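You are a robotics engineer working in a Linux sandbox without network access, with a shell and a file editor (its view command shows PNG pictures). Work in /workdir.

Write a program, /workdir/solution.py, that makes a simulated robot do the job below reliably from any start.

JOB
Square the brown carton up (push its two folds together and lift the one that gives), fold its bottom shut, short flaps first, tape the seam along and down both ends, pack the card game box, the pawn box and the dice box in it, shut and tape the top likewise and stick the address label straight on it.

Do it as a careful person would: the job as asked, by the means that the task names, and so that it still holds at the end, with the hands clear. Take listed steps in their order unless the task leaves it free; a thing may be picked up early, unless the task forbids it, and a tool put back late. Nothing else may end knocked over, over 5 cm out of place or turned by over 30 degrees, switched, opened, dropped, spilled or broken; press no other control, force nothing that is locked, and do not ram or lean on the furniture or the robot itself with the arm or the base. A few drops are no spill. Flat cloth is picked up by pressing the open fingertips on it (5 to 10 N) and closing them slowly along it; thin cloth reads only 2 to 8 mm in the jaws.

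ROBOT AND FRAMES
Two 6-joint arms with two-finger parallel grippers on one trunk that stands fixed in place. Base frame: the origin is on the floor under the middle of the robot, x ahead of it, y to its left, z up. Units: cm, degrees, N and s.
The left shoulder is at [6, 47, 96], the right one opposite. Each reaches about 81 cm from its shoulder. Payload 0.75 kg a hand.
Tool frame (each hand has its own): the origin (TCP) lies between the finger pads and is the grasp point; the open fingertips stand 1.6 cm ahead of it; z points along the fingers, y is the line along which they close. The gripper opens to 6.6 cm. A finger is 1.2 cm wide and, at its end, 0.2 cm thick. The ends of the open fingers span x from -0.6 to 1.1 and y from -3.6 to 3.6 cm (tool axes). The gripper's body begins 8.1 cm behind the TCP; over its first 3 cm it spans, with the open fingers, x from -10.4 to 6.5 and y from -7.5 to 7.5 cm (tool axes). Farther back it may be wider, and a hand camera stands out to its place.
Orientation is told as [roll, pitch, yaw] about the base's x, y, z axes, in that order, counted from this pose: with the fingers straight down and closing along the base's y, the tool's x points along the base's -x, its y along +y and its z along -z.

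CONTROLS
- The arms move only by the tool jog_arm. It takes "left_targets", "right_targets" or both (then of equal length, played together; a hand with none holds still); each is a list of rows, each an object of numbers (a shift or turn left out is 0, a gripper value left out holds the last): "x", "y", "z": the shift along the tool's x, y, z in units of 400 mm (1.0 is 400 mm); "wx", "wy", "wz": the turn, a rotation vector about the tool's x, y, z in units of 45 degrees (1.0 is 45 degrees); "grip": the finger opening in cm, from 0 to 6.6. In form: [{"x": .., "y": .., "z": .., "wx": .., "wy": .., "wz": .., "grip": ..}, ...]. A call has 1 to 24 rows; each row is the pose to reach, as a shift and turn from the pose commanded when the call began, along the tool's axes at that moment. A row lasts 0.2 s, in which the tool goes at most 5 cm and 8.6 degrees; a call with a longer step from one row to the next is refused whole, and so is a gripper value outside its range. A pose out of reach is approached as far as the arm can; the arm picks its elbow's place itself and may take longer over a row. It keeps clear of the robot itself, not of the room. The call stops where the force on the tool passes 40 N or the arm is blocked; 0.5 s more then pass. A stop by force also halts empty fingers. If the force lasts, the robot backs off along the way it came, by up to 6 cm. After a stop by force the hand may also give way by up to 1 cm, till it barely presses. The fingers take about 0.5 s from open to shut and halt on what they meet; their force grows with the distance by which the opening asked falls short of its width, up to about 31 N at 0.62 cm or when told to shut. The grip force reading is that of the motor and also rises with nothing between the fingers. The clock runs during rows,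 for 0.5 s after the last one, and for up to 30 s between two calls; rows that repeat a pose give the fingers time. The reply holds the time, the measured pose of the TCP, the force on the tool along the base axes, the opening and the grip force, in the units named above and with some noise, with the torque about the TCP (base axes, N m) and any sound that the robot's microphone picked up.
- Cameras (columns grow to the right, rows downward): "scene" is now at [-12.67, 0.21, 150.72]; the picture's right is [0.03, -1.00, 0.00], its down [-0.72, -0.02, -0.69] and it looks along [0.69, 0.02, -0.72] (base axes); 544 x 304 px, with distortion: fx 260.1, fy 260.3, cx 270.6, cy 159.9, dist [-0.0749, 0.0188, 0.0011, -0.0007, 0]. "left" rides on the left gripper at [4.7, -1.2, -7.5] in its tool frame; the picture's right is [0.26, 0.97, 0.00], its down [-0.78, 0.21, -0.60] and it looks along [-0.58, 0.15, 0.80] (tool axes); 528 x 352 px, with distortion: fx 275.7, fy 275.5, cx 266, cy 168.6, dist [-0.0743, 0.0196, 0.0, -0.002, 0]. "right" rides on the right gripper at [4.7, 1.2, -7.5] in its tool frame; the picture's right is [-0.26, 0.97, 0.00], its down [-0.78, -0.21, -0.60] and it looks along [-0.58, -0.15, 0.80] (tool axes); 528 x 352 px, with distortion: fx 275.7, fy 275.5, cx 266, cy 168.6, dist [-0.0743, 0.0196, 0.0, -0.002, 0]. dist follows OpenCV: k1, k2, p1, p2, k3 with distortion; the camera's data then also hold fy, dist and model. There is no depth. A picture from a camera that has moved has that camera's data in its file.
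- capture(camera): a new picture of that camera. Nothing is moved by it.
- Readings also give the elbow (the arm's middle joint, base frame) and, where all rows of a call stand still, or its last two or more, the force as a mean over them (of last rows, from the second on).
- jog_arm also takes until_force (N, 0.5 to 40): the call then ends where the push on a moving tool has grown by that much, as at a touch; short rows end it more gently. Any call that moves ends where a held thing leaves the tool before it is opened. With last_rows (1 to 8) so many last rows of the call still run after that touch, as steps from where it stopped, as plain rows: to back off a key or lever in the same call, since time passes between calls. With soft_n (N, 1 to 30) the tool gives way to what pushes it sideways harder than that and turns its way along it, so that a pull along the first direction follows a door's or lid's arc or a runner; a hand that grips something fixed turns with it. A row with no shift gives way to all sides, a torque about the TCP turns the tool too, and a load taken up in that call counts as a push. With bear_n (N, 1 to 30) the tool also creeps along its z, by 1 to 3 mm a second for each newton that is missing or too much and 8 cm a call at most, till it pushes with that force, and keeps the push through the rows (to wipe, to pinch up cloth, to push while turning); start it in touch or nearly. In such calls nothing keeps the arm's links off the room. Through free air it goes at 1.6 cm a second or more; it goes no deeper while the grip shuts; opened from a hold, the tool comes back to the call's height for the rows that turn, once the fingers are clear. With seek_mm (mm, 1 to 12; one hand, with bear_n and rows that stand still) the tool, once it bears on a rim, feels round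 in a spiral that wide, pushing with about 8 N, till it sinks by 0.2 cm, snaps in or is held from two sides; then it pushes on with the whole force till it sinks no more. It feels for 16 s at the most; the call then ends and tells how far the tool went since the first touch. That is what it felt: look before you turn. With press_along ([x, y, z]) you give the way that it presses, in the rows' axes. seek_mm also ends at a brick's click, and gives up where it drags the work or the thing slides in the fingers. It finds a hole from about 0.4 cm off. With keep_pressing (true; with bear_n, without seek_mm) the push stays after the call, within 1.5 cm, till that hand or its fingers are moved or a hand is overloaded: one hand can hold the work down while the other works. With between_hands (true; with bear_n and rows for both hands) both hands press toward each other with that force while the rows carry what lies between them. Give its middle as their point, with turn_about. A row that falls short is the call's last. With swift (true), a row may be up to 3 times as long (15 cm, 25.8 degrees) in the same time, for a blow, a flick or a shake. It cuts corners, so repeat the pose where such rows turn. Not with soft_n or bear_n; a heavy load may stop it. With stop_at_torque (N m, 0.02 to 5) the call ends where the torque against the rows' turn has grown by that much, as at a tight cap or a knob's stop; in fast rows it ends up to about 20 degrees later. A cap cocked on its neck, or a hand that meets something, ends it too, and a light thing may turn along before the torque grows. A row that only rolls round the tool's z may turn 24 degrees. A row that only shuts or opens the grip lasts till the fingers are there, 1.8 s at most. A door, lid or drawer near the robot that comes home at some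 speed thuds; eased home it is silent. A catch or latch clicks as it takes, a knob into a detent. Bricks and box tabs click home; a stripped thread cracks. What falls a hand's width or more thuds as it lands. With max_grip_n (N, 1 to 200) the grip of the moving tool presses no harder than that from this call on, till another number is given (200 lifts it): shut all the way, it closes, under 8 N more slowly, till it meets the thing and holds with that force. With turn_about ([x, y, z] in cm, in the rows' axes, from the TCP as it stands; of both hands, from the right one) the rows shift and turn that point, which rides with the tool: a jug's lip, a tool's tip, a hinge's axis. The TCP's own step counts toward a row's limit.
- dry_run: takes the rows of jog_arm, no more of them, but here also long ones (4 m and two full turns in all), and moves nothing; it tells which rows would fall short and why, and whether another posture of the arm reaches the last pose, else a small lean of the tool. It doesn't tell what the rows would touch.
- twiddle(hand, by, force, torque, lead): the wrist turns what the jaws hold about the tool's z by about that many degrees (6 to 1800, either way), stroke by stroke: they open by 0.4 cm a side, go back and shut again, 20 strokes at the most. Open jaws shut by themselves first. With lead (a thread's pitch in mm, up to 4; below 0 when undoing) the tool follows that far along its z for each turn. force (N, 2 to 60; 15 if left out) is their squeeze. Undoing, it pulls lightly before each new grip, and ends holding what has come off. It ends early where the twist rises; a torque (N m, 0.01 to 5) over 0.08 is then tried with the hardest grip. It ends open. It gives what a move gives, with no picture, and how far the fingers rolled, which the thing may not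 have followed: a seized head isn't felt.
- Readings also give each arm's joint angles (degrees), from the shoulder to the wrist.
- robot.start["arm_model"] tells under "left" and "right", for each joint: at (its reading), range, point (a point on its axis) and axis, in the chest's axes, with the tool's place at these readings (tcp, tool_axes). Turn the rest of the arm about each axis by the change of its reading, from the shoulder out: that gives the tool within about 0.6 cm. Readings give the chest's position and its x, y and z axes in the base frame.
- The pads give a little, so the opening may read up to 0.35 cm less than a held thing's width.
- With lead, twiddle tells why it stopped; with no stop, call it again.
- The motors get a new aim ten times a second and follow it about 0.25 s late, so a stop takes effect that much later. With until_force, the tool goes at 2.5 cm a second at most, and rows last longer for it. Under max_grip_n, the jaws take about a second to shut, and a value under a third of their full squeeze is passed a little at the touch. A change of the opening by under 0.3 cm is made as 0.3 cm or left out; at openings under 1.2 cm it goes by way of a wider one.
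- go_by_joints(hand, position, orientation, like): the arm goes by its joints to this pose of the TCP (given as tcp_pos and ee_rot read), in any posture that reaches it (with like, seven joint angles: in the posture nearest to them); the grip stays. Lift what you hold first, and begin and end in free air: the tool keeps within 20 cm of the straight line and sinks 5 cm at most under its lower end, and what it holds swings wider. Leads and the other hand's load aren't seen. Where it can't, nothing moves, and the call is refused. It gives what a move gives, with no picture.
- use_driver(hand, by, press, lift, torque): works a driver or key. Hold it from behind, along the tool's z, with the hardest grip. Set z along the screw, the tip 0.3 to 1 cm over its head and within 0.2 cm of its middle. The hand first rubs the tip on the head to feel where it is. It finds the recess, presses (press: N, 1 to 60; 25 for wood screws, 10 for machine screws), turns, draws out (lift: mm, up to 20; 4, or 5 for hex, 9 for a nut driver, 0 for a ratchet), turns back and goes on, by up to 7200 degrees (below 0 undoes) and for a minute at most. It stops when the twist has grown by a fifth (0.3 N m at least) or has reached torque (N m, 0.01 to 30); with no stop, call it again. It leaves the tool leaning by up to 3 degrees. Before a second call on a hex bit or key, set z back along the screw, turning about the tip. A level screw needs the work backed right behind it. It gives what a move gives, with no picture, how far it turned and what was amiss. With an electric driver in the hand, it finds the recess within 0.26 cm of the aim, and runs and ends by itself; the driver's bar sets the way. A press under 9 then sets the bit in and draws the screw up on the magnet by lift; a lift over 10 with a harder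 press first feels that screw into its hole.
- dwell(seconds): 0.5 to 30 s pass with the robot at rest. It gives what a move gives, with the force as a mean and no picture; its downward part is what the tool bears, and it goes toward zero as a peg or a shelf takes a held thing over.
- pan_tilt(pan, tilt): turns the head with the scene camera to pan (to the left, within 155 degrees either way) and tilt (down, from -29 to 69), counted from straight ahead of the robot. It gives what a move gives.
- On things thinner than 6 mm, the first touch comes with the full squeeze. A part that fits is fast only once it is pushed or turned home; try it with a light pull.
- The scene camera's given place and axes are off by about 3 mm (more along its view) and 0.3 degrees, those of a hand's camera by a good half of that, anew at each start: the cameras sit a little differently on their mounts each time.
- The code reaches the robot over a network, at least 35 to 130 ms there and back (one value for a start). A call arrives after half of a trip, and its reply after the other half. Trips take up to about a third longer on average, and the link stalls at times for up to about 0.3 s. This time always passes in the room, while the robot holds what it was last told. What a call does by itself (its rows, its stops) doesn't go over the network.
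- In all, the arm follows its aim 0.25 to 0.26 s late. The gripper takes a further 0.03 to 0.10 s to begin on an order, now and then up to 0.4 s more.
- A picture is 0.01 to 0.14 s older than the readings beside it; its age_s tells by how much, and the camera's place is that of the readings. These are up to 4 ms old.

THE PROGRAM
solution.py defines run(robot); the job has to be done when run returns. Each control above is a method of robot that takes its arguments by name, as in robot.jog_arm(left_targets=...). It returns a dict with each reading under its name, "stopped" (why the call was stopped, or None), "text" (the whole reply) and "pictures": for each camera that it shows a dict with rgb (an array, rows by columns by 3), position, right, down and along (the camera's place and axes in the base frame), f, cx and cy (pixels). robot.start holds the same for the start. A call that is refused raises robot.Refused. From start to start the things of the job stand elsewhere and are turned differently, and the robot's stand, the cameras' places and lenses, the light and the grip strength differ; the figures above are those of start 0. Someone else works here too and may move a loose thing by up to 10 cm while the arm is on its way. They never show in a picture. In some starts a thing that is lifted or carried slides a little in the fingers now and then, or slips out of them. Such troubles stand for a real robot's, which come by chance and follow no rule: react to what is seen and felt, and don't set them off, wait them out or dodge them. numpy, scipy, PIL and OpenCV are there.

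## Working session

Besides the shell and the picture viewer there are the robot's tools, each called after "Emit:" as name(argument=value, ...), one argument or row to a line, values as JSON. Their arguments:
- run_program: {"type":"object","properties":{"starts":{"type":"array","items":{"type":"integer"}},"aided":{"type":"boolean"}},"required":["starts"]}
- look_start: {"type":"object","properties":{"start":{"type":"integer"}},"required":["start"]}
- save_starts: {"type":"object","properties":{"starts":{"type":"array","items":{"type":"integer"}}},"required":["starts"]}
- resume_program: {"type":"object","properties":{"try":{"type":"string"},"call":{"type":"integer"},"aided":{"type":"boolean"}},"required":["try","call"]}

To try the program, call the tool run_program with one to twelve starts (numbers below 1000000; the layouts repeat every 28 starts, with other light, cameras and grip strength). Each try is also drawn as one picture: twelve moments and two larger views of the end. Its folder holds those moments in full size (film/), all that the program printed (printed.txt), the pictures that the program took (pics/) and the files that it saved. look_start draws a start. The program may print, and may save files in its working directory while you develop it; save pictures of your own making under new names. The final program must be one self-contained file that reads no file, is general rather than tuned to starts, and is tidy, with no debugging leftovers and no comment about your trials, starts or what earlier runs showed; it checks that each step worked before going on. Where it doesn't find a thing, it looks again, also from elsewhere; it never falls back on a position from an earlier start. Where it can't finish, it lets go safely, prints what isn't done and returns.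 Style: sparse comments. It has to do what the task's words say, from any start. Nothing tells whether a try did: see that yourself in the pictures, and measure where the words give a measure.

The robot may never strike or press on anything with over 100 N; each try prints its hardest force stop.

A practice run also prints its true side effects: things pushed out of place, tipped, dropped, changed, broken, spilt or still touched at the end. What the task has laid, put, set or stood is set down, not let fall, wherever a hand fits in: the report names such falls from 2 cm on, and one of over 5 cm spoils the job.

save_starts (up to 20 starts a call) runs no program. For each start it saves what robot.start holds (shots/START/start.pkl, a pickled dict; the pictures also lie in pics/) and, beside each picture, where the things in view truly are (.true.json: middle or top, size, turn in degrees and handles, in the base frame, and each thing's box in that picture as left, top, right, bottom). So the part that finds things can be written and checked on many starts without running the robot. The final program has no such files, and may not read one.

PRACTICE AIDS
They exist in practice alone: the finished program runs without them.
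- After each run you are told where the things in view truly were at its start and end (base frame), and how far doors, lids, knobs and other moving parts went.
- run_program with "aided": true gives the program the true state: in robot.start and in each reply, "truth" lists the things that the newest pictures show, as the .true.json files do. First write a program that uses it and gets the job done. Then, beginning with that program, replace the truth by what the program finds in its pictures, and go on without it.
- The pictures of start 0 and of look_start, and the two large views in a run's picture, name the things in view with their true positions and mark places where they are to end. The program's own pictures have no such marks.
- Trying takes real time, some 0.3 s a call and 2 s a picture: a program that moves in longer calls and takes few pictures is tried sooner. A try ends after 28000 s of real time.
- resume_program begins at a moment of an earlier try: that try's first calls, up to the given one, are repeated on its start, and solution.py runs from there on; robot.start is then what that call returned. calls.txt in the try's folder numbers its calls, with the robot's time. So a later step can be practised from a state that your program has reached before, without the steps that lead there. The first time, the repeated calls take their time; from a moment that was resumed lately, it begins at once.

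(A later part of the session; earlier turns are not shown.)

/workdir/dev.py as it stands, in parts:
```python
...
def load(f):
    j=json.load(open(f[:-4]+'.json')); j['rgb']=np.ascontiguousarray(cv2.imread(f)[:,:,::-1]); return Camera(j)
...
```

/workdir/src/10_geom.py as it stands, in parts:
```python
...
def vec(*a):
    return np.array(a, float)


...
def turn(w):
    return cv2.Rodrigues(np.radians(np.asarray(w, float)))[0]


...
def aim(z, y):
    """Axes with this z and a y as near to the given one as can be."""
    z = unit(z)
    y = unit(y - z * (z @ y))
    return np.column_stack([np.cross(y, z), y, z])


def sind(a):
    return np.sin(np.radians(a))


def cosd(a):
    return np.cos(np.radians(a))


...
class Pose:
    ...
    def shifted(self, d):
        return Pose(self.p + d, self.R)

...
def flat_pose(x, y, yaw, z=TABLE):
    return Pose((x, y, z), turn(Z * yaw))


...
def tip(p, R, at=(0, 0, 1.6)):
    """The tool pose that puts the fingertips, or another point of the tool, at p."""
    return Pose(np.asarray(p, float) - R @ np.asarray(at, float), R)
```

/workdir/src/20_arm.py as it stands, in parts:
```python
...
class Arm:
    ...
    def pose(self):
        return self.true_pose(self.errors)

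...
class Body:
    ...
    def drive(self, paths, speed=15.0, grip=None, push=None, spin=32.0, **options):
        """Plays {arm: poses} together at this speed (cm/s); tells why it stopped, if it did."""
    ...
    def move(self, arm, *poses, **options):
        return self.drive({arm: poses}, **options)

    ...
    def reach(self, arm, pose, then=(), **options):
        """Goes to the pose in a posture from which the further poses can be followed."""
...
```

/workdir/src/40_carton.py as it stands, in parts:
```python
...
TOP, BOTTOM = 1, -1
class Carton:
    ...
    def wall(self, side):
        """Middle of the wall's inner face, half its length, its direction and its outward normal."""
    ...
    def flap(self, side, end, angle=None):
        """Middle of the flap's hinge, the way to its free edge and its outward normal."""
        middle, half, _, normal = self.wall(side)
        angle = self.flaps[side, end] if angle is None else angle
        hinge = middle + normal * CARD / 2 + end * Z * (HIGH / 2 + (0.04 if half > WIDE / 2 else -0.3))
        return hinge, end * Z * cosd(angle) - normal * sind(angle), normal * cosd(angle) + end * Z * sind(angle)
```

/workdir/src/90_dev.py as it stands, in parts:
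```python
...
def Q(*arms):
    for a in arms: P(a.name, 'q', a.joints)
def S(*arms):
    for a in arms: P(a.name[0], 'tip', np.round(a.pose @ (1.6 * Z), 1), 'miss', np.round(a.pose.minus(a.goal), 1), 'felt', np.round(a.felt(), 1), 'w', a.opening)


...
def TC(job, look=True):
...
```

```bash
cd /workdir && ./lg; ls runs/029_start0 runs/028_start0; diff runs/029_start0/solution.py solution.py && echo same; cat dry.py; cat lib.py
```

```text
runs/029_start0
[16] r tip [ 45.  -21.7  77.2] miss [-0.4  0.3  1.  -0.4 -0.6  0.1] felt [  4.2   3.9 -17.4] w 4.9
[16] [-12.9  -8.1  29.9]
[18] STOPPED jog_arm stopped in row 5 (right hand): the force on the tool passed its limit at 45 N (the readings are from after the stop); the commanded pose is now the measured one
[18] pitch 65 roll 0 [0.3 0.6 2.5]
[19] 2.5 at 2.18 77.12 [-1.8  3.   1.7]
[20] -2.5 at -1.48 77.15 [-0.9  6.8  3.7]
[22]   C [ 46.3 -16.8  76.5] yaw 82.6 z [ 0.99 -0.13  0.  ] th 2.0 bottom l=0 f=-0 b=0 top l=0 f=0 b=0
[24] pitch 65 roll 90 [0.6 0.4 2.6]
[25] 2.5 at 1.84 77.06 [-0.6 -0.3  2.5]
[26] -2.5 at -2.07 77.11 [-3.   5.3  2.8]
[28]   C [ 46.4 -16.9  76.5] yaw 83.1 z [ 0.99 -0.12 -0.  ] th 2.0 bottom l=0 f=-0 b=0 top l=0 f=0 b=0
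[30] pitch 65 roll 170 [-1.9  0.7  4.3]
[31] 2.5 at 1.92 76.87 [-1.7  0.3  2.5]
[32] -2.5 at -2.43 76.94 [-3.   5.8  1. ]
[34]   C [ 46.4 -16.8  76.5] yaw 83.4 z [ 0.99 -0.12 -0.  ] th 2.0 bottom l=0 f=-0 b=0 top l=0 f=0 b=0
[37] pitch 65 roll -90 [-4.5  7.  18.4]
[38] 2.5 at 1.07 77.05 [-1.1 -2.6  8.8]
[39] -2.5 at 0.01 77.05 [ 1.8  5.6 12.5]
[41]   C [ 47.1 -17.2  76.5] yaw 84.6 z [ 1.   -0.09 -0.  ] th 2.0 bottom l=0 f=-0 b=0 top l=0 f=0 b=0
[43] pitch 88 roll 0 [-7.3 12.2 18.3]
[44] 2.5 at 0.94 76.72 [-5.8  5.8  6.6]
[45] -2.5 at -0.59 76.71 [-2.2 10.  10.8]
[47]   C [ 47.4 -17.7  76.5] yaw 86.9 z [ 1.   -0.05 -0.  ] th 2.0 bottom l=0 f=-0 b=0 top l=0 f=0 b=0
[47] real time 153.79
runs/028_start0:
calls.txt
dev.pkl
film
film.png
log.txt
pics
printed.txt
solution.py

runs/029_start0:
calls.txt
dev.pkl
film
film.png
log.txt
pics
printed.txt
solution.py
721c721
< RESUME = ('007_start0', 14)
---
> RESUME = ('027_start0', 58)
724,738c724,738
<     C = flat_pose(46.4 + .39, -9.3 + .15, j.board.yaw)
<     rad = unit(vec(35, -48, 0)); tan = np.cross(Z, rad)
<     pin = C @ tip((0, -12, 1.15), from_rpy((25, 0, 0)) @ turn(Z * 90))
<     j.drive({R: [pin.shifted(6 * Z)]}, grip=5)
<     j.drive({R: [pin]}, speed=5, push={R: -14 * Z}); S(R); P(R.force)
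<     for pitch, roll in ((65, 0), (65, 90), (65, 170), (65, -90), (88, 0)):
<         p = C @ vec(-8.5, 6.5, 0.9); Rt = aim(rad * cosd(pitch) - Z * sind(pitch), tan) @ turn(Z * roll)
<         def l(s, up=0): return tip(p + tan * s + (up + 0.55 * cosd(pitch)) * Z, Rt)
<         j.reach(L, l(0, 3), grip=1.3)
<         j.move(L, l(0), speed=3, push={L: -7 * Z}); P('pitch', pitch, 'roll', roll, L.force)
<         for s in (2.5, -2.5):
<             j.move(L, l(s), speed=3, push={L: -7 * Z}); P(s, 'at', (L.pose @ (1.6 * Z) - p) @ tan, (L.pose @ (1.6 * Z))[2], L.force)
<         j.move(L, l(0), speed=3, push={L: -7 * Z})
<         j.move(L, l(0, 3), speed=5)
<         TC(j, False)
---
>     j.move(R, R.goal.shifted(vec(0, -15, 5)))
>     for pitch, roll in ((45, 170), (45, 90), (8, 0), (45, 0)):
>         c = j.planned = TC(j)
>         def at(arm, a, off=0.0, r=6.5, up=0):
>             s = arm.side
>             h, d, n = c.flap('right' if s > 0 else 'left', BOTTOM, a)
>             Rt = turn(Z * (c.pose.yaw + 90)) @ aim(vec(0, -s * cosd(pitch), -sind(pitch)), X * s) @ turn(Z * roll * s)
>             return tip(c.pose @ (h + d * r + n * (0.5 + off)) + up * Z, Rt)
>         def both(*angles, **k): return {a: [at(a, x, **k) for x in angles] for a in (L, R)}
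>         for a in (R, L): j.reach(a, at(a, 0, 6, up=2), grip=0.5)
>         j.drive(both(0, off=1)); P('pitch', pitch, 'roll', roll)
>         for a in (10, 18):
>             j.drive(both(a), speed=3); S(L, R); TC(j)
>         j.drive(both(0, off=1), speed=3)
>         j.drive(both(0, off=6, up=2))
# offline run of solution.py with a robot that follows exactly; catches reach errors
import sys, os, pickle, numpy as np
g = {'__name__': 'sol'}
src = open('/workdir/solution.py').read()
exec(compile(src, 'solution.py', 'exec'), g)
class Stub:
    class Refused(Exception): pass
    def __init__(s): s.start = pickle.load(open('/workdir/shots/0/start.pkl', 'rb')) if not g['RESUME'] else {}; s.t = 0; s.lo = {}; s.hi = {}
    def __getattr__(s, name):
        def call(**kw):
            job = g['SPY'].job; r = dict(stopped=None, text='', clock=s.t)
            for a in (job.left, job.right):
                q = a.joints; p = a.reading; w = a.opening
                rows = kw.get(a.name + '_targets')
                if rows:
                    last = g['Pose']()
                    for row in rows:
                        l = g['Pose'](40 * np.array([row[k] for k in 'xyz']), g['turn'](45 * np.array([row['w' + k] for k in 'xyz'])))
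                        d = l.minus(last); last = l; w = row.get('grip', w)
                        if np.linalg.norm(d[:3]) > 8.6 or np.linalg.norm(d[3:]) > 5: print('ROW TOO LONG', g['SPY'].n, d.round(1))
                        p = a.command @ l; q2 = a.solve(p.shifted(a.errors[12:]), q)[0]
                        if abs(q2 - q).max() > 14: print('FAST JOINT', g['SPY'].n, a.name, (q2 - q).round(), q.round())
                        q = q2
                        s.lo[a.name] = np.minimum(s.lo.get(a.name, q), q); s.hi[a.name] = np.maximum(s.hi.get(a.name, q), q)
                if kw.get('hand') == a.name: q = np.delete(kw['like'], 2); p = a.chain(q)[0]
                r.update({a.name + '_tcp_pos': p.p, a.name + '_ee_rot': g['to_rpy'](p.R), a.name + '_joint angles': np.insert(q, 2, 0), a.name + '_ft_force': [0, 0, 0], a.name + '_torque': [0, 0, 0], a.name + '_gripper_width': w})
            s.t += 0.6 + 0.2 * max(len(kw.get(k + '_targets', [])) for k in ('left', 'right')) + kw.get('seconds', 0)
            if name == 'capture': r['pictures'] = {kw['camera']: pickle.load(open('/workdir/shots/0/start.pkl', 'rb'))['pictures'][kw['camera']]}
            return r
        return call
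os.makedirs('/workdir/tmp/dry', exist_ok=True); os.chdir('/workdir/tmp/dry')
r = Stub(); g['run'](r)
log = open('log.txt').read()
print(log if len(sys.argv) > 1 else log[log.index('Traceback'):] if 'Traceback' in log else 'ok', 'time', round(r.t))
for k in r.lo: print(k, r.lo[k].round(), r.hi[k].round())
# offline access to the library: from lib import *
import glob, pickle, os
exec(''.join(open(f).read() for f in sorted(glob.glob('/workdir/src/[1-9]*.py'))))
def snap(run, n):
    old = pickle.load(open(f'/workdir/runs/{run}/dev.pkl', 'rb'))
    job = Job.__new__(Job); job.__dict__.update(unpack(pickle.loads(old['snaps'][n]))); return job, old
```

View /workdir/start0/pics/000_scene.png

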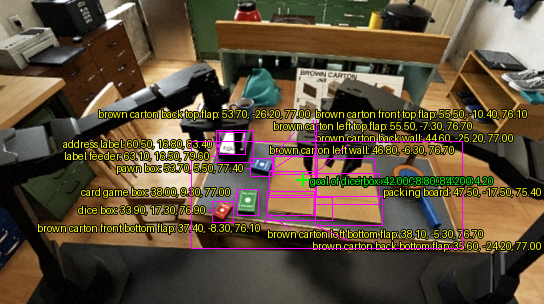

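Emit:
resume_program(
  try="027_start0",
  call=58,
  aided=true,
)

```text
start 0: the program ran to its end; ended at 124 s after 24 calls; force stops 0; side effects: none; picture: runs/030_start0/film.png
truly, at the start (base frame, cm): card game box middle [38.0, 9.3, 77.0], turned -94.0 degrees; brown carton inside top [42.0, -8.8, 84.2], turned -97.0 degrees; pawn box middle [53.7, 5.5, 77.4], turned -16.0 degrees; dice box middle [33.9, 17.3, 76.9], turned -115.0 degrees; address label middle [60.5, 16.8, 83.4], turned -97.0 degrees; brown carton front bottom flap middle [37.4, -8.3, 76.1], turned to 0.0 degrees (shut 90.0, open 0.0); brown carton left bottom flap middle [38.1, -5.3, 76.7], turned to 0.0 degrees (shut 90.0, open 0.0); brown carton back bottom flap middle [35.6, -24.2, 77.0], turned to 0.0 degrees (shut 90.0, open 0.0); brown carton left wall middle [46.8, -6.3, 76.7], turned to 2.0 degrees (shut 90.0, open 0.0); brown carton back wall middle [44.6, -25.2, 77.0], turned to 178.0 degrees (shut 90.0, open 0.0); packing board middle [47.5, -17.5, 75.4], turned -97.0 degrees; label feeder middle [63.1, 16.5, 79.6], turned -97.0 degrees; brown carton left top flap middle [55.5, -7.3, 76.7], turned to 0.0 degrees (shut 90.0, open 0.0); brown carton front top flap middle [55.5, -10.4, 76.1], turned to 0.0 degrees (shut 90.0, open 0.0); brown carton back top flap middle [53.7, -26.2, 77.0], turned to 0.0 degrees (shut 90.0, open 0.0)
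truly, at the end (base frame, cm): brown carton middle [49.4, -10.7, 89.0], turned 151.0 degrees; card game box middle [38.0, 9.3, 77.0], turned -94.0 degrees; brown carton inside top [45.4, -17.8, 93.5], turned 151.0 degrees; pawn box middle [54.8, 5.1, 77.4], turned -13.0 degrees; dice box middle [33.9, 17.3, 76.9], turned -115.0 degrees; address label middle [60.5, 16.8, 83.4], turned -97.0 degrees; brown carton right bottom flap middle [32.9, -9.7, 97.8], turned to 1.4 degrees (shut 90.0, open 0.0); brown carton left bottom flap middle [52.2, -20.6, 97.8], turned to 1.4 degrees (shut 90.0, open 0.0); brown carton right wall middle [32.8, -9.7, 89.0], turned to 61.4 degrees (shut 90.0, open 0.0); brown carton left wall middle [52.3, -20.7, 89.0], turned to 61.4 degrees (shut 90.0, open 0.0); brown carton back bottom flap middle [35.7, -19.7, 98.2], turned to -0.9 degrees (shut 90.0, open 0.0); brown carton front bottom flap middle [49.4, -10.6, 98.2], turned to -1.1 degrees (shut 90.0, open 0.0); brown carton back wall middle [35.7, -19.6, 89.0], turned to 118.6 degrees (shut 90.0, open 0.0); brown carton left top flap middle [52.3, -20.7, 80.3], turned to -0.0 degrees (shut 90.0, open 0.0); brown carton right top flap middle [32.9, -9.7, 80.3], turned to 0.0 degrees (shut 90.0, open 0.0); brown carton back top flap middle [35.7, -19.6, 79.9], turned to 0.0 degrees (shut 90.0, open 0.0)
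truly, parts that move: brown carton front bottom flap turns from 90 (shut) to 0 (open) degrees: 0 at the start, -1.1 to 0.8 on the way, -1.1 at the end; brown carton left bottom flap turns from 90 (shut) to 0 (open) degrees: 0 at the start, 0 to 7.1 on the way, 1.4 at the end; brown carton back bottom flap turns from 90 (shut) to 0 (open) degrees: 0 at the start, -2.3 to 1.6 on the way, -0.9 at the end; brown carton left wall turns from 90 (shut) to 0 (open) degrees: 2 at the start, 2 to 83.2 on the way, 61.4 at the end; brown carton back wall turns from 90 (shut) to 0 (open) degrees: 178 at the start, 96.8 to 178 on the way, 118.6 at the end; brown carton left top flap turns from 90 (shut) to 0 (open) degrees: 0 at the start, 0 to 0 on the way, -0 at the end; brown carton front top flap turns from 90 (shut) to 0 (open) degrees: 0 at the start, 0 to 0.7 on the way, 0.7 at the end; brown carton back top flap turns from 90 (shut) to 0 (open) degrees: 0 at the start, 0 to 0 on the way, 0 at the end
```

```bash
cd /workdir && ./lg
```

```text
runs/030_start0
[60]   C [ 43.9 -14.6  89. ] yaw -75.5 z [ 0. -0. -1.] th 83.2 bottom l=-0 r=0 f=1 b=0 top l=-0 b=0
[64] pitch 45 roll 170
[65] l tip [41.6 -4.1 99.9] miss [ 0.4 -0.1  0.4  0.3  0.3 -0.3] felt [-1.7  1.4  2.8] w 0.5
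[65] r tip [ 46.7 -25.4 100. ] miss [-0.2  0.9 -0.7  0.1 -0.6 -0.3] felt [ 1.4  2.4 -1.6] w 0.49
[66]   C [ 42.6 -15.   89.1] yaw -67.4 z [-0. -0. -1.] th 75.2 bottom l=7 r=7 f=0 b=0 top l=-0 r=0 f=1
[67] l tip [41.6 -5.1 99.9] miss [ 0.3  0.   0.2  0.2  0.1 -0.2] felt [-0.3 -0.3  1.8] w 0.5
[67] r tip [ 46.6 -24.4  99.9] miss [-0.2  0.5 -0.5  0.1 -0.4 -0.2] felt [ 1.1  1.9 -1.6] w 0.49
[68]   C [ 42.6 -15.   89.1] yaw -50.9 z [-0. -0. -1.] th 58.9 bottom l=6 r=5 f=-1 b=-1 top l=-0 r=0 f=1
[71]   C [ 42.6 -15.   89.1] yaw -51.0 z [ 0. -0. -1.] th 59.6 bottom l=1 r=1 f=-1 b=-1 top l=-0 r=0
[75] pitch 45 roll 90
[76] l tip [ 35.7  -6.8 100. ] miss [ 0.5  0.1 -0.  -0.1  0.1 -0.2] felt [ 1.6 -2.8 -1.1] w 0.5
[76] r tip [ 49.6 -23.2 100.3] miss [ 0.1 -0.4 -0.2  0.1 -0.1  0. ] felt [-1.4 -0.3  0.2] w 0.48
[77]   C [ 42.9 -14.8  89.1] yaw -38.7 z [ 0.  0. -1.] th 63.2 bottom l=3 r=3 f=-1 b=-1 top l=-0 r=0 b=0
[78] l tip [35.7 -7.9 99.9] miss [ 0.2 -0.  -0.3 -0.2 -0.1 -0.2] felt [ 0.7 -0.5 -1.1] w 0.49
[78] r tip [ 49.6 -22.6 100.2] miss [-0.1 -0.2 -0.8  0.2 -0.4  0.1] felt [-1.6  0.1  0.1] w 0.48
[79]   C [ 43.  -15.   89.1] yaw -28.9 z [ 0.  0. -1.] th 61.3 bottom l=4 r=4 f=-1 b=-1 top l=-0 r=0 b=0
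[82]   C [ 43.  -15.   89.1] yaw -29.1 z [ 0.  0. -1.] th 61.4 bottom l=1 r=1 f=-1 b=-1 top l=-0 r=0 b=0
[82] Traceback (most recent call last):
  File "solution.py", line 684, in run
    experiment(job)
    ~~~~~~~~~~^^^^^
  File "solution.py", line 733, in experiment
    for a in (R, L): j.reach(a, at(a, 0, 6, up=2), grip=0.5)
                     ~~~~~~~^^^^^^^^^^^^^^^^^^^^^^^^^^^^^^^^
  File "solution.py", line 429, in reach
    raise Failed(f'the {arm.name} arm has no posture for the work at {np.round(pose.p)}')
<run_path>.Failed: the right arm has no posture for the work at [ 58. -27. 102.]

[82] real time 44.79
```

```bash
cd /workdir && cat > exp/b.py <<'EOF'
def experiment(j):
    L, R = j.left, j.right
    j.move(R, R.goal.shifted(vec(0, -15, 5)))
    c = j.planned = TC(j)
    w = 3.0
    def at(arm, a, off=0.0, r=6.7, up=0):
        s = arm.side
        pitch = 55
        h, d, n = c.flap('right' if s > 0 else 'left', BOTTOM, a)
        inward = -(c.pose.R @ c.wall('right' if s > 0 else 'left')[3])
        Rt = aim(inward * cosd(pitch) - Z * sind(pitch), s * Z)
        return tip(c.pose @ (h + d * r + n * (0.2 + off)) + up * Z, Rt, (0, -s * w / 2, 1.6))
    def both(*angles, **k): return {a: [at(a, x, **k) for x in angles] for a in (L, R)}
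    for a in (R, L): j.reach(a, at(a, 0, 4, up=4), [at(a, x) for x in (0, 30, 60)], grip=w)
    j.drive(both(0, off=1)); Q(L, R)
    for a in (10, 18, 30, 45, 60):
        j.drive(both(a), speed=3); S(L, R); k = TC(j)
        if abs(k.angle - 83) > 15: break
EOF
./mk exp/b.py 027_start0 58
```

```text
ok time 20
right [   8.   -3.   70. -145.  -87.   -3.] [ 46.  19.  84.  -9. 104. 118.]
left [  -8.  -38.   15.   -6.   55. -128.] [ 55.  57. 120.  18.  96. -14.]
```

Emit:
resume_program(
  try="027_start0",
  call=58,
  aided=true,
)

```text
start 0: the program ran to its end; ended at 115 s after 17 calls; force stops 0; side effects: swap carton left bottom is still touched; swap carton right bottom is still touched; picture: runs/031_start0/film.png
truly, at the start (base frame, cm): card game box middle [38.0, 9.3, 77.0], turned -94.0 degrees; brown carton inside top [42.0, -8.8, 84.2], turned -97.0 degrees; pawn box middle [53.7, 5.5, 77.4], turned -16.0 degrees; dice box middle [33.9, 17.3, 76.9], turned -115.0 degrees; address label middle [60.5, 16.8, 83.4], turned -97.0 degrees; brown carton front bottom flap middle [37.4, -8.3, 76.1], turned to 0.0 degrees (shut 90.0, open 0.0); brown carton left bottom flap middle [38.1, -5.3, 76.7], turned to 0.0 degrees (shut 90.0, open 0.0); brown carton back bottom flap middle [35.6, -24.2, 77.0], turned to 0.0 degrees (shut 90.0, open 0.0); brown carton left wall middle [46.8, -6.3, 76.7], turned to 2.0 degrees (shut 90.0, open 0.0); brown carton back wall middle [44.6, -25.2, 77.0], turned to 178.0 degrees (shut 90.0, open 0.0); packing board middle [47.5, -17.5, 75.4], turned -97.0 degrees; label feeder middle [63.1, 16.5, 79.6], turned -97.0 degrees; brown carton left top flap middle [55.5, -7.3, 76.7], turned to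 0.0 degrees (shut 90.0, open 0.0); brown carton front top flap middle [55.5, -10.4, 76.1], turned to 0.0 degrees (shut 90.0, open 0.0); brown carton back top flap middle [53.7, -26.2, 77.0], turned to 0.0 degrees (shut 90.0, open 0.0)
truly, at the end (base frame, cm): brown carton middle [52.3, -13.5, 89.0], turned 105.0 degrees; card game box middle [38.0, 9.3, 77.0], turned -94.0 degrees; brown carton inside top [44.4, -15.6, 93.5], turned 105.0 degrees; pawn box middle [54.8, 5.1, 77.4], turned -13.0 degrees; dice box middle [33.9, 17.3, 76.9], turned -115.0 degrees; address label middle [60.5, 16.8, 83.4], turned -97.0 degrees; brown carton left bottom flap middle [46.5, -22.4, 96.1], turned to 54.4 degrees (shut 90.0, open 0.0); brown carton right bottom flap middle [41.9, -7.4, 95.9], turned to 56.9 degrees (shut 90.0, open 0.0); brown carton back bottom flap middle [35.8, -16.3, 98.2], turned to -4.7 degrees (shut 90.0, open 0.0); brown carton front bottom flap middle [52.6, -13.5, 98.2], turned to -4.1 degrees (shut 90.0, open 0.0); brown carton right wall middle [41.3, -4.1, 89.0], turned to 84.4 degrees (shut 90.0, open 0.0); brown carton left wall middle [47.1, -25.7, 89.0], turned to 84.4 degrees (shut 90.0, open 0.0); brown carton back wall middle [36.1, -16.2, 89.0], turned to 95.6 degrees (shut 90.0, open 0.0); brown carton right top flap middle [41.3, -4.1, 80.3], turned to 0.0 degrees (shut 90.0, open 0.0); brown carton left top flap middle [47.1, -25.7, 80.3], turned to -0.0 degrees (shut 90.0, open 0.0); brown carton back top flap middle [36.2, -16.2, 79.9], turned to 0.6 degrees (shut 90.0, open 0.0)
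truly, parts that move: brown carton front bottom flap turns from 90 (shut) to 0 (open) degrees: 0 at the start, -4.9 to 0.8 on the way, -4.1 at the end; brown carton left bottom flap turns from 90 (shut) to 0 (open) degrees: 0 at the start, 0 to 54.4 on the way, 54.4 at the end; brown carton back bottom flap turns from 90 (shut) to 0 (open) degrees: 0 at the start, -5.3 to 0.5 on the way, -4.7 at the end; brown carton left wall turns from 90 (shut) to 0 (open) degrees: 2 at the start, 2 to 84.4 on the way, 84.4 at the end; brown carton back wall turns from 90 (shut) to 0 (open) degrees: 178 at the start, 95.6 to 178 on the way, 95.6 at the end; brown carton left top flap turns from 90 (shut) to 0 (open) degrees: 0 at the start, 0 to 0 on the way, -0 at the end; brown carton front top flap turns from 90 (shut) to 0 (open) degrees: 0 at the start, 0 to 1.3 on the way, 1.1 at the end; brown carton back top flap turns from 90 (shut) to 0 (open) degrees: 0 at the start, 0 to 0.6 on the way, 0.6 at the end
```

```bash
cd /workdir && ./lg
```

```text
runs/031_start0
[60]   C [ 43.9 -14.6  89. ] yaw -75.5 z [ 0. -0. -1.] th 83.2 bottom l=-0 r=0 f=1 b=0 top l=-0 b=0
[65] left q [  51.1   32.9   55.2   16.3   62.9 -126.7]
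[65] right q [  12.8   15.6   83.1 -144.9  -79.    -3.3]
[66] l tip [ 41.9  -5.6 101.1] miss [ 0.5  0.2  0.4  0.5  0.3 -0.2] felt [ 2.4 -4.9 -2. ] w 3.02
[66] r tip [ 46.7 -23.7 101.1] miss [-0.1  0.4 -0.9  0.3 -0.5 -0.1] felt [ 0.3  1.8 -2.2] w 3.08
[67]   C [ 44.3 -14.7  89.1] yaw -75.4 z [ 0.   -0.01 -1.  ] th 83.1 bottom l=6 r=7 f=1 b=0 top l=-0 r=0 b=0
[68] l tip [ 42.1  -6.5 101. ] miss [ 0.5  0.1  0.4  0.6  0.4 -0.1] felt [ 4.3 -8.3 -3.1] w 3.05
[68] r tip [ 46.8 -23.3 101. ] miss [-0.1  0.2 -1.3  0.5 -0.9 -0.1] felt [-0.1  3.4 -3.8] w 3.09
[69]   C [ 44.4 -14.8  89. ] yaw -75.2 z [ 0.  0. -1.] th 83.0 bottom l=12 r=13 f=1 b=0 top l=-0 r=0 b=0
[70] l tip [ 42.6  -7.5 100.5] miss [ 0.5 -0.1  0.8  0.8  0.6  0. ] felt [ 2.  -5.7 -1.8] w 3.04
[70] r tip [ 46.9 -22.2 100.5] miss [-0.1 -0.3 -1.6  0.8 -1.2  0. ] felt [-1.3  3.3 -3.9] w 3.08
[71]   C [ 44.7 -14.8  89. ] yaw -74.8 z [-0. -0. -1.] th 82.7 bottom l=22 r=23 f=-0 b=-0 top l=-0 r=0 f=1
[72] l tip [42.8 -8.9 99.7] miss [ 0.3 -0.1  0.7  0.8  0.6  0.2] felt [ 4.3 -9.3 -4.2] w 3.02
[72] r tip [ 46.7 -20.9  99.6] miss [-0.1 -0.3 -1.5  0.8 -1.2  0.2] felt [-0.4  3.9 -4.6] w 3.07
[73]   C [ 44.6 -14.8  89. ] yaw -75.0 z [-0. -0. -1.] th 82.7 bottom l=37 r=38 f=-3 b=-3 top l=-0 r=0 f=1
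[74] l tip [ 43.1 -10.2  99.5] miss [-1.2 -1.1  0.9  1.   0.4  1.3] felt [ 4.1 -9.4 -7.4] w 2.94
[74] r tip [ 46.4 -19.6  98.4] miss [-0.  -0.2 -1.4  0.6 -1.   0.3] felt [ 0.3  3.8 -4.7] w 3.04
[75]   C [ 44.6 -14.7  89.1] yaw -75.1 z [ 0.  0. -1.] th 84.2 bottom l=54 r=56 f=-4 b=-5 top l=-0 r=0 b=1
[75] real time 35.23
```

```bash
cd /workdir && ls runs/031_start0/film | tail -4; python3 -c "
from PIL import Image
im=Image.open('runs/031_start0/film.png'); print(im.size)"
```

```text
08_113s.png
09_114s.png
10_115s.png
11_115s.png
(1280, 1000)
```

View /workdir/runs/031_start0/film.png

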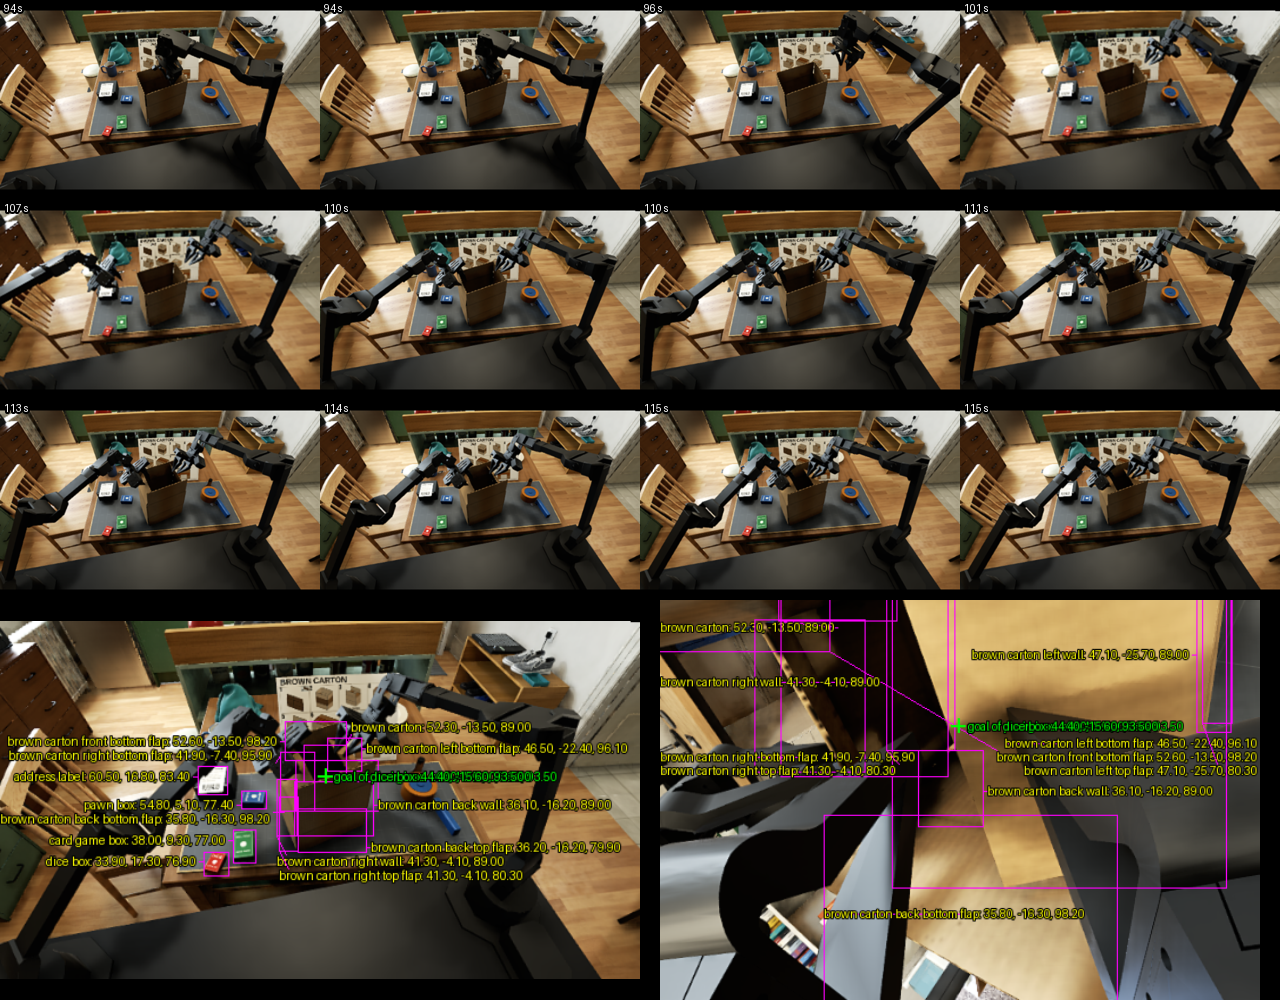

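```bash
cd /workdir && cat > exp/b.py <<'EOF'
def experiment(j):
    L, R = j.left, j.right
    j.move(R, R.goal.shifted(vec(0, -15, 5)))
    c = j.planned = TC(j)
    def wid(a): return float(np.interp(a, [45, 75], [3.0, 1.3]))
    def at(arm, a, off=0.0, up=0):
        s = arm.side
        pitch = np.interp(a, [90, 130], [55, 63]); r = np.interp(a, [45, 90], [6.0, 5.2])
        h, d, n = c.flap('right' if s > 0 else 'left', BOTTOM, a)
        inward = -(c.pose.R @ c.wall('right' if s > 0 else 'left')[3])
        Rt = aim(inward * cosd(pitch) - Z * sind(pitch), s * Z)
        return tip(c.pose @ (h + d * r + n * (0.2 + off)) + up * Z, Rt, (0, -s * wid(a) / 2, 1.6))
    def both(*angles, **k): return {a: [at(a, x, **k) for x in angles] for a in (L, R)}
    for a in (R, L): j.reach(a, at(a, 0, 4, up=4), [at(a, x) for x in (0, 30, 60, 90, 130)], grip=3)
    j.drive(both(0, off=1))
    j.drive(both(10, 20, 30, 45), speed=4); S(L, R); TC(j)
    for a in (60, 75, 90, 105, 120, 135):
        j.drive(both(a), speed=4, grip=wid(a)); S(L, R); k = TC(j)
        if abs(k.angle - 83) > 15: break
    j.drive(both(120, 100, 80, 60), speed=4); TC(j)
    j.drive(both(30, off=3, up=3)); TC(j); j.robot.dwell(seconds=5); TC(j)
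EOF
./mk exp/b.py 027_start0 58
```

```text
ok time 36
right [   8.   -3.   70. -151.  -86.   -4.] [ 46.  22.  91.  -9. 104. 118.]
left [  -8.  -38.   32.   -6.   54. -129.] [ 55.  52. 120.  18.  96. -14.]
```

Emit:
resume_program(
  try="027_start0",
  call=58,
  aided=true,
)

```text
start 0: the program ran to its end; ended at 128 s after 27 calls; force stops 0; side effects: none; picture: runs/032_start0/film.png
truly, at the start (base frame, cm): card game box middle [38.0, 9.3, 77.0], turned -94.0 degrees; brown carton inside top [42.0, -8.8, 84.2], turned -97.0 degrees; pawn box middle [53.7, 5.5, 77.4], turned -16.0 degrees; dice box middle [33.9, 17.3, 76.9], turned -115.0 degrees; address label middle [60.5, 16.8, 83.4], turned -97.0 degrees; brown carton front bottom flap middle [37.4, -8.3, 76.1], turned to 0.0 degrees (shut 90.0, open 0.0); brown carton left bottom flap middle [38.1, -5.3, 76.7], turned to 0.0 degrees (shut 90.0, open 0.0); brown carton back bottom flap middle [35.6, -24.2, 77.0], turned to 0.0 degrees (shut 90.0, open 0.0); brown carton left wall middle [46.8, -6.3, 76.7], turned to 2.0 degrees (shut 90.0, open 0.0); brown carton back wall middle [44.6, -25.2, 77.0], turned to 178.0 degrees (shut 90.0, open 0.0); packing board middle [47.5, -17.5, 75.4], turned -97.0 degrees; label feeder middle [63.1, 16.5, 79.6], turned -97.0 degrees; brown carton left top flap middle [55.5, -7.3, 76.7], turned to 0.0 degrees (shut 90.0, open 0.0); brown carton front top flap middle [55.5, -10.4, 76.1], turned to 0.0 degrees (shut 90.0, open 0.0); brown carton back top flap middle [53.7, -26.2, 77.0], turned to 0.0 degrees (shut 90.0, open 0.0)
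truly, at the end (base frame, cm): brown carton middle [51.9, -13.0, 89.0], turned 104.0 degrees; card game box middle [38.0, 9.3, 77.0], turned -94.0 degrees; brown carton inside top [44.0, -15.1, 93.5], turned 104.0 degrees; pawn box middle [54.8, 5.1, 77.4], turned -13.0 degrees; dice box middle [33.9, 17.3, 76.9], turned -115.0 degrees; address label middle [60.5, 16.8, 83.4], turned -97.0 degrees; brown carton left bottom flap middle [45.9, -22.1, 95.6], turned to 62.0 degrees (shut 90.0, open 0.0); brown carton right bottom flap middle [41.9, -7.6, 95.4], turned to 66.3 degrees (shut 90.0, open 0.0); brown carton back bottom flap middle [35.8, -16.5, 98.2], turned to -1.5 degrees (shut 90.0, open 0.0); brown carton front bottom flap middle [52.0, -13.0, 98.2], turned to -1.4 degrees (shut 90.0, open 0.0); brown carton right wall middle [41.1, -3.9, 89.0], turned to 87.6 degrees (shut 90.0, open 0.0); brown carton left wall middle [46.7, -25.6, 89.0], turned to 87.6 degrees (shut 90.0, open 0.0); brown carton back wall middle [35.9, -16.5, 89.0], turned to 92.4 degrees (shut 90.0, open 0.0); brown carton right top flap middle [41.1, -3.9, 80.3], turned to 0.0 degrees (shut 90.0, open 0.0); brown carton left top flap middle [46.7, -25.6, 80.3], turned to -0.0 degrees (shut 90.0, open 0.0); brown carton back top flap middle [36.0, -16.4, 79.9], turned to 1.6 degrees (shut 90.0, open 0.0)
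truly, parts that move: brown carton front bottom flap turns from 90 (shut) to 0 (open) degrees: 0 at the start, -7.2 to 0.8 on the way, -1.4 at the end; brown carton left bottom flap turns from 90 (shut) to 0 (open) degrees: 0 at the start, 0 to 115.2 on the way, 62 at the end; brown carton back bottom flap turns from 90 (shut) to 0 (open) degrees: 0 at the start, -4.7 to 0.5 on the way, -1.5 at the end; brown carton left wall turns from 90 (shut) to 0 (open) degrees: 2 at the start, 2 to 87.6 on the way, 87.6 at the end; brown carton back wall turns from 90 (shut) to 0 (open) degrees: 178 at the start, 92.4 to 178 on the way, 92.4 at the end; brown carton left top flap turns from 90 (shut) to 0 (open) degrees: 0 at the start, 0 to 0 on the way, -0 at the end; brown carton front top flap turns from 90 (shut) to 0 (open) degrees: 0 at the start, -0.3 to 2.4 on the way, -0.3 at the end; brown carton back top flap turns from 90 (shut) to 0 (open) degrees: 0 at the start, 0 to 2.9 on the way, 1.6 at the end
```

```bash
cd /workdir && ./lg
```

```text
runs/032_start0
[60]   C [ 43.9 -14.6  89. ] yaw -75.5 z [ 0. -0. -1.] th 83.2 bottom l=-0 r=0 f=1 b=0 top l=-0 b=0
[66] l tip [42.7 -8.3 99.3] miss [ 0.2 -0.2  0.8  0.9  0.7  0.3] felt [ 2.3 -6.4 -3.2] w 3.04
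[66] r tip [ 46.8 -21.4  99.1] miss [-0.1 -0.3 -1.7  0.8 -1.2  0.2] felt [-0.8  3.9 -4.3] w 3.07
[67]   C [ 44.7 -14.7  89. ] yaw -75.1 z [-0. -0. -1.] th 82.9 bottom l=34 r=36 f=-2 b=-2 top l=-0 r=0 f=2
[68] l tip [42.8 -9.2 98.3] miss [-1.  -0.8  0.7  0.8  0.3  0.9] felt [-0.6 -1.2 -4.3] w 2.09
[68] r tip [ 46.5 -20.3  98. ] miss [ 0.5 -0.8 -0.8  0.6 -0.5  0.6] felt [-0.7  2.2 -5.2] w 2.37
[69]   C [ 44.6 -14.8  89. ] yaw -74.8 z [ 0.  0. -1.] th 83.4 bottom l=53 r=50 f=-5 b=-5 top l=-0 r=0 f=1
[70] l tip [42.5 -9.5 97.9] miss [-2.1 -1.7  0.3  0.5  0.1  2.2] felt [-1.4  1.  -4.1] w 1.2
[70] r tip [ 46.1 -19.3  96.8] miss [ 1.1 -0.7 -0.1  0.1  0.4  1. ] felt [ 2.   1.2 -5.4] w 1.26
[71]   C [ 44.3 -14.5  89. ] yaw -75.0 z [-0. -0. -1.] th 84.6 bottom l=66 r=56 f=-7 b=-4 top l=-0 r=0 f=0
[72] l tip [42.5 -9.4 96.4] miss [-1.8 -1.5  0.3  0.5  0.1  2. ] felt [-1.3  0.9 -2.5] w 1.22
[72] r tip [ 45.9 -19.2  95.4] miss [ 1.2 -0.7  0.4 -0.   0.6  1.1] felt [ 2.3  0.8 -5.7] w 1.25
[73]   C [ 44.5 -14.6  89. ] yaw -75.5 z [-0. -0. -1.] th 87.0 bottom l=79 r=69 f=-5 b=-2 top l=-0 r=0 f=1
[74] l tip [42.1 -9.5 93.6] miss [-0.7 -0.6  0.4  0.2 -0.1  0.6] felt [-1.5  2.1  1.2] w 1.2
[74] r tip [ 45.7 -19.2  93.2] miss [ 0.4 -0.   0.6 -0.3  0.6  0.3] felt [ 1.1 -1.  -0.8] w 1.32
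[75]   C [ 44.3 -14.6  89. ] yaw -75.7 z [ 0.  0. -1.] th 87.6 bottom l=101 r=99 f=-1 b=-2 top l=-0 r=0 f=-0
[76] l tip [41.8 -9.  92.1] miss [-0.7 -0.6  0.2  0.  -0.1  0.5] felt [-4.   6.5  3.5] w 1.23
[76] r tip [ 45.6 -19.6  91.9] miss [ 0.4 -0.1  0.7 -0.4  0.7  0.3] felt [-0.1 -2.2  0.9] w 1.3
[77]   C [ 44.2 -14.6  89. ] yaw -75.7 z [ 0. -0. -1.] th 87.6 bottom l=115 r=116 f=-1 b=-2 top l=-0 r=0 b=3
[78] l tip [41.7 -8.5 91.2] miss [-1.  -0.5 -0.1 -0.1 -0.4  0.7] felt [-1.4  2.7 -0.3] w 1.19
[78] r tip [ 45.6 -19.8  91.9] miss [ 1.9 -0.2  0.2 -0.5  1.2  1.3] felt [ 2.5 -1.2 -8.5] w 1.22
[79]   C [ 44.2 -14.7  89. ] yaw -75.6 z [ 0. -0. -1.] th 87.3 bottom l=115 r=128 f=-1 b=-2 top l=-0 r=0 b=3
[81]   C [ 44.3 -14.6  89. ] yaw -75.5 z [ 0.  0. -1.] th 87.6 bottom l=62 r=66 f=-1 b=-2 top l=-0 r=0 b=2
[83]   C [ 44.3 -14.6  89. ] yaw -75.5 z [ 0.  0. -1.] th 87.6 bottom l=62 r=66 f=-1 b=-2 top l=-0 r=0 b=2
[85]   C [ 44.3 -14.6  89. ] yaw -75.5 z [ 0.  0. -1.] th 87.6 bottom l=62 r=66 f=-1 b=-2 top l=-0 r=0 b=2
[85] real time 48.88
```

```bash
cd /workdir && cat > exp/b.py <<'EOF'
def experiment(j):
    L, R = j.left, j.right
    c = j.planned = TC(j)
    F = flat_pose(*c.pose.p[:2], c.pose.yaw + 90, 93.95)
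    w = 2.6
    def at(arm, a, off=0.0, up=0, r=6.3, lean=None):
        s = arm.side
        lean = (22 if s > 0 else 12) if lean is None else lean
        Rt = turn(Y * -s * lean) @ aim(vec(0, -s * cosd(50), -sind(50)), X * s)
        p = vec(-s * (8.2 - r * sind(a) + (0.2 + off) * cosd(a)), s * 2.5, r * cosd(a) + (0.2 + off) * sind(a) + up)
        return F @ tip(p, Rt, (0.4, -w / 2, 1.6))
    def both(*angles, **k): return {a: [at(a, x, **k) for x in angles] for a in (L, R)}
    j.drive({a: [a.goal.shifted(vec(0, 4 * a.side, 5))] for a in (L, R)})
    for a in (R, L): j.reach(a, at(a, 0, 1, up=5), [at(a, x) for x in (0, 30, 60, 90)], grip=w)
    j.drive(both(0, off=1), speed=8); S(L, R); Q(L, R); TC(j)
    for a in (10, 20, 35, 50, 70, 90, 96):
        j.drive(both(a), speed=4); S(L, R); k = TC(j)
EOF
./mk exp/b.py 032_start0 85
```

```text
Traceback (most recent call last):
  File "solution.py", line 684, in run
    experiment(job)
    ~~~~~~~~~~^^^^^
  File "solution.py", line 735, in experiment
    for a in (R, L): j.reach(a, at(a, 0, 1, up=5), [at(a, x) for x in (0, 30, 60, 90)], grip=w)
                     ~~~~~~~^^^^^^^^^^^^^^^^^^^^^^^^^^^^^^^^^^^^^^^^^^^^^^^^^^^^^^^^^^^^^^^^^^^
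  File "solution.py", line 429, in reach
    raise Failed(f'the {arm.name} arm has no posture for the work at {np.round(pose.p)}')
sol.Failed: the right arm has no posture for the work at [ 53. -16. 107.]

[87] real time 0.05
 time 2
left [  49.   29.   42.   16.   73. -124.] [  51.   33.   43.   16.   77. -124.]
right [   9.   12.   69. -145.  -93.    2.] [  12.   13.   74. -145.  -86.    3.]
```

```bash
cd /workdir && ls shots; python3 - <<'EOF'
import json,glob,numpy as np
for s in sorted(int(x.split('/')[1]) for x in glob.glob('shots/*')):
    t={}
    for f in glob.glob(f'shots/{s}/pics/*.true.json'):
        d=json.load(open(f)); d=d if isinstance(d,list) else d.get('things',d)
        for e in d: t[e['name']]=e
    def g(n): return '%5.1f %5.1f %4.0f'%(*t[n]['centre'][:2],t[n].get('yaw',0)) if n in t else ' '*16
    print('%2d'%s,'|'.join(g(n) for n in ('packing board','card game box','pawn box','dice box','address label','blue tape gun')))
EOF
```

```text
0
1
10
11
12
13
14
15
16
17
18
19
2
3
4
5
6
7
8
9
 0  47.5 -17.5  -97| 38.0   9.3  -94| 53.7   5.5  -16| 33.9  17.3 -115| 60.5  16.8  -97|                
 1  48.4 -22.1 -104| 38.9   5.6  -77| 52.5  20.9  122| 47.3  14.3 -101| 65.8  10.1 -104|                
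 2  52.9  -4.9  -75| 34.2  16.6  -72| 45.4  19.5  -72| 30.3  25.0   99| 52.4  31.8  -75|                
 3  50.4 -20.2  -85| 31.8   3.7  -12| 50.6   2.4   -6| 36.0  21.2   96| 56.5  15.9  -85|                
 4  45.1  -7.5  -86| 26.3  18.7   16| 42.5  17.9  -83| 30.6  28.6   96| 51.8  28.5  -86|                
 5  44.8 -22.7  -88| 31.7  11.2 -156| 42.0   9.6  151| 29.0  20.7  -86| 52.6  13.1  -88|                
 6  47.6 -11.9  -83| 32.9  15.3   49| 43.5  25.5   27| 27.5  28.3 -156| 52.3  24.4  -83|                
 7  48.3 -12.9  -84| 30.2  16.4  118| 55.9  10.7  -96| 30.1  27.5 -127| 53.9  23.3  -84|                
 8  48.6 -18.1  -94| 39.5   8.6  160| 45.2  25.8  166| 33.2  22.2  -98| 59.9  16.7  -94| 45.9 -49.6    6
 9  47.0 -24.5  -94| 34.3   7.2  110| 45.5   5.0  143| 39.0  15.5  -76| 58.7  10.2  -94|                
10  49.9 -15.4  -79| 32.8   7.2  -76| 47.2   8.3  -99| 30.6  15.5   88| 52.0  21.1  -79|                
11  44.7 -23.1  -96| 35.1   3.6  -93| 48.6  -0.7   92| 33.7  21.3  -85| 57.6  11.1  -96| 40.6 -54.5    4
12  49.8 -10.0 -100| 39.0  18.5  134| 62.6  11.6   72| 42.9  33.7  110| 64.7  23.4 -100|                
13  47.9 -14.5 -101| 38.4  13.9 -151| 51.8  14.3  -88| 43.5  24.8  152| 63.3  18.8 -101| 41.6 -45.4   -1
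14  45.1 -22.4  -97| 38.0   4.1  -23| 54.1   0.4  136| 32.2  16.8   32| 58.3  11.8  -97| 40.7 -53.7    3
15  47.5  -9.1  -80| 30.9  13.9  -77| 39.7  26.7  -65| 28.3  30.5   56| 50.4  27.4  -80|                
16  49.4 -11.8  -85| 30.7  20.8  -25| 44.1  22.4 -165| 35.4  32.2  123| 55.2  24.3  -85|                
17  47.4 -16.6  -84| 34.2   7.5  129| 44.9   8.9 -167| 29.0  18.1   44| 52.7  19.7  -84|                
18  50.5 -23.9  -98| 42.5   4.5 -122| 53.1  19.2   13| 40.4  19.2 -101| 64.5   9.9  -98| 45.4 -55.1    2
19  49.9  -8.6  -91| 37.9  17.2  -88| 49.5  28.3  -63| 35.3  30.3   22| 59.6  26.7  -91|                
```

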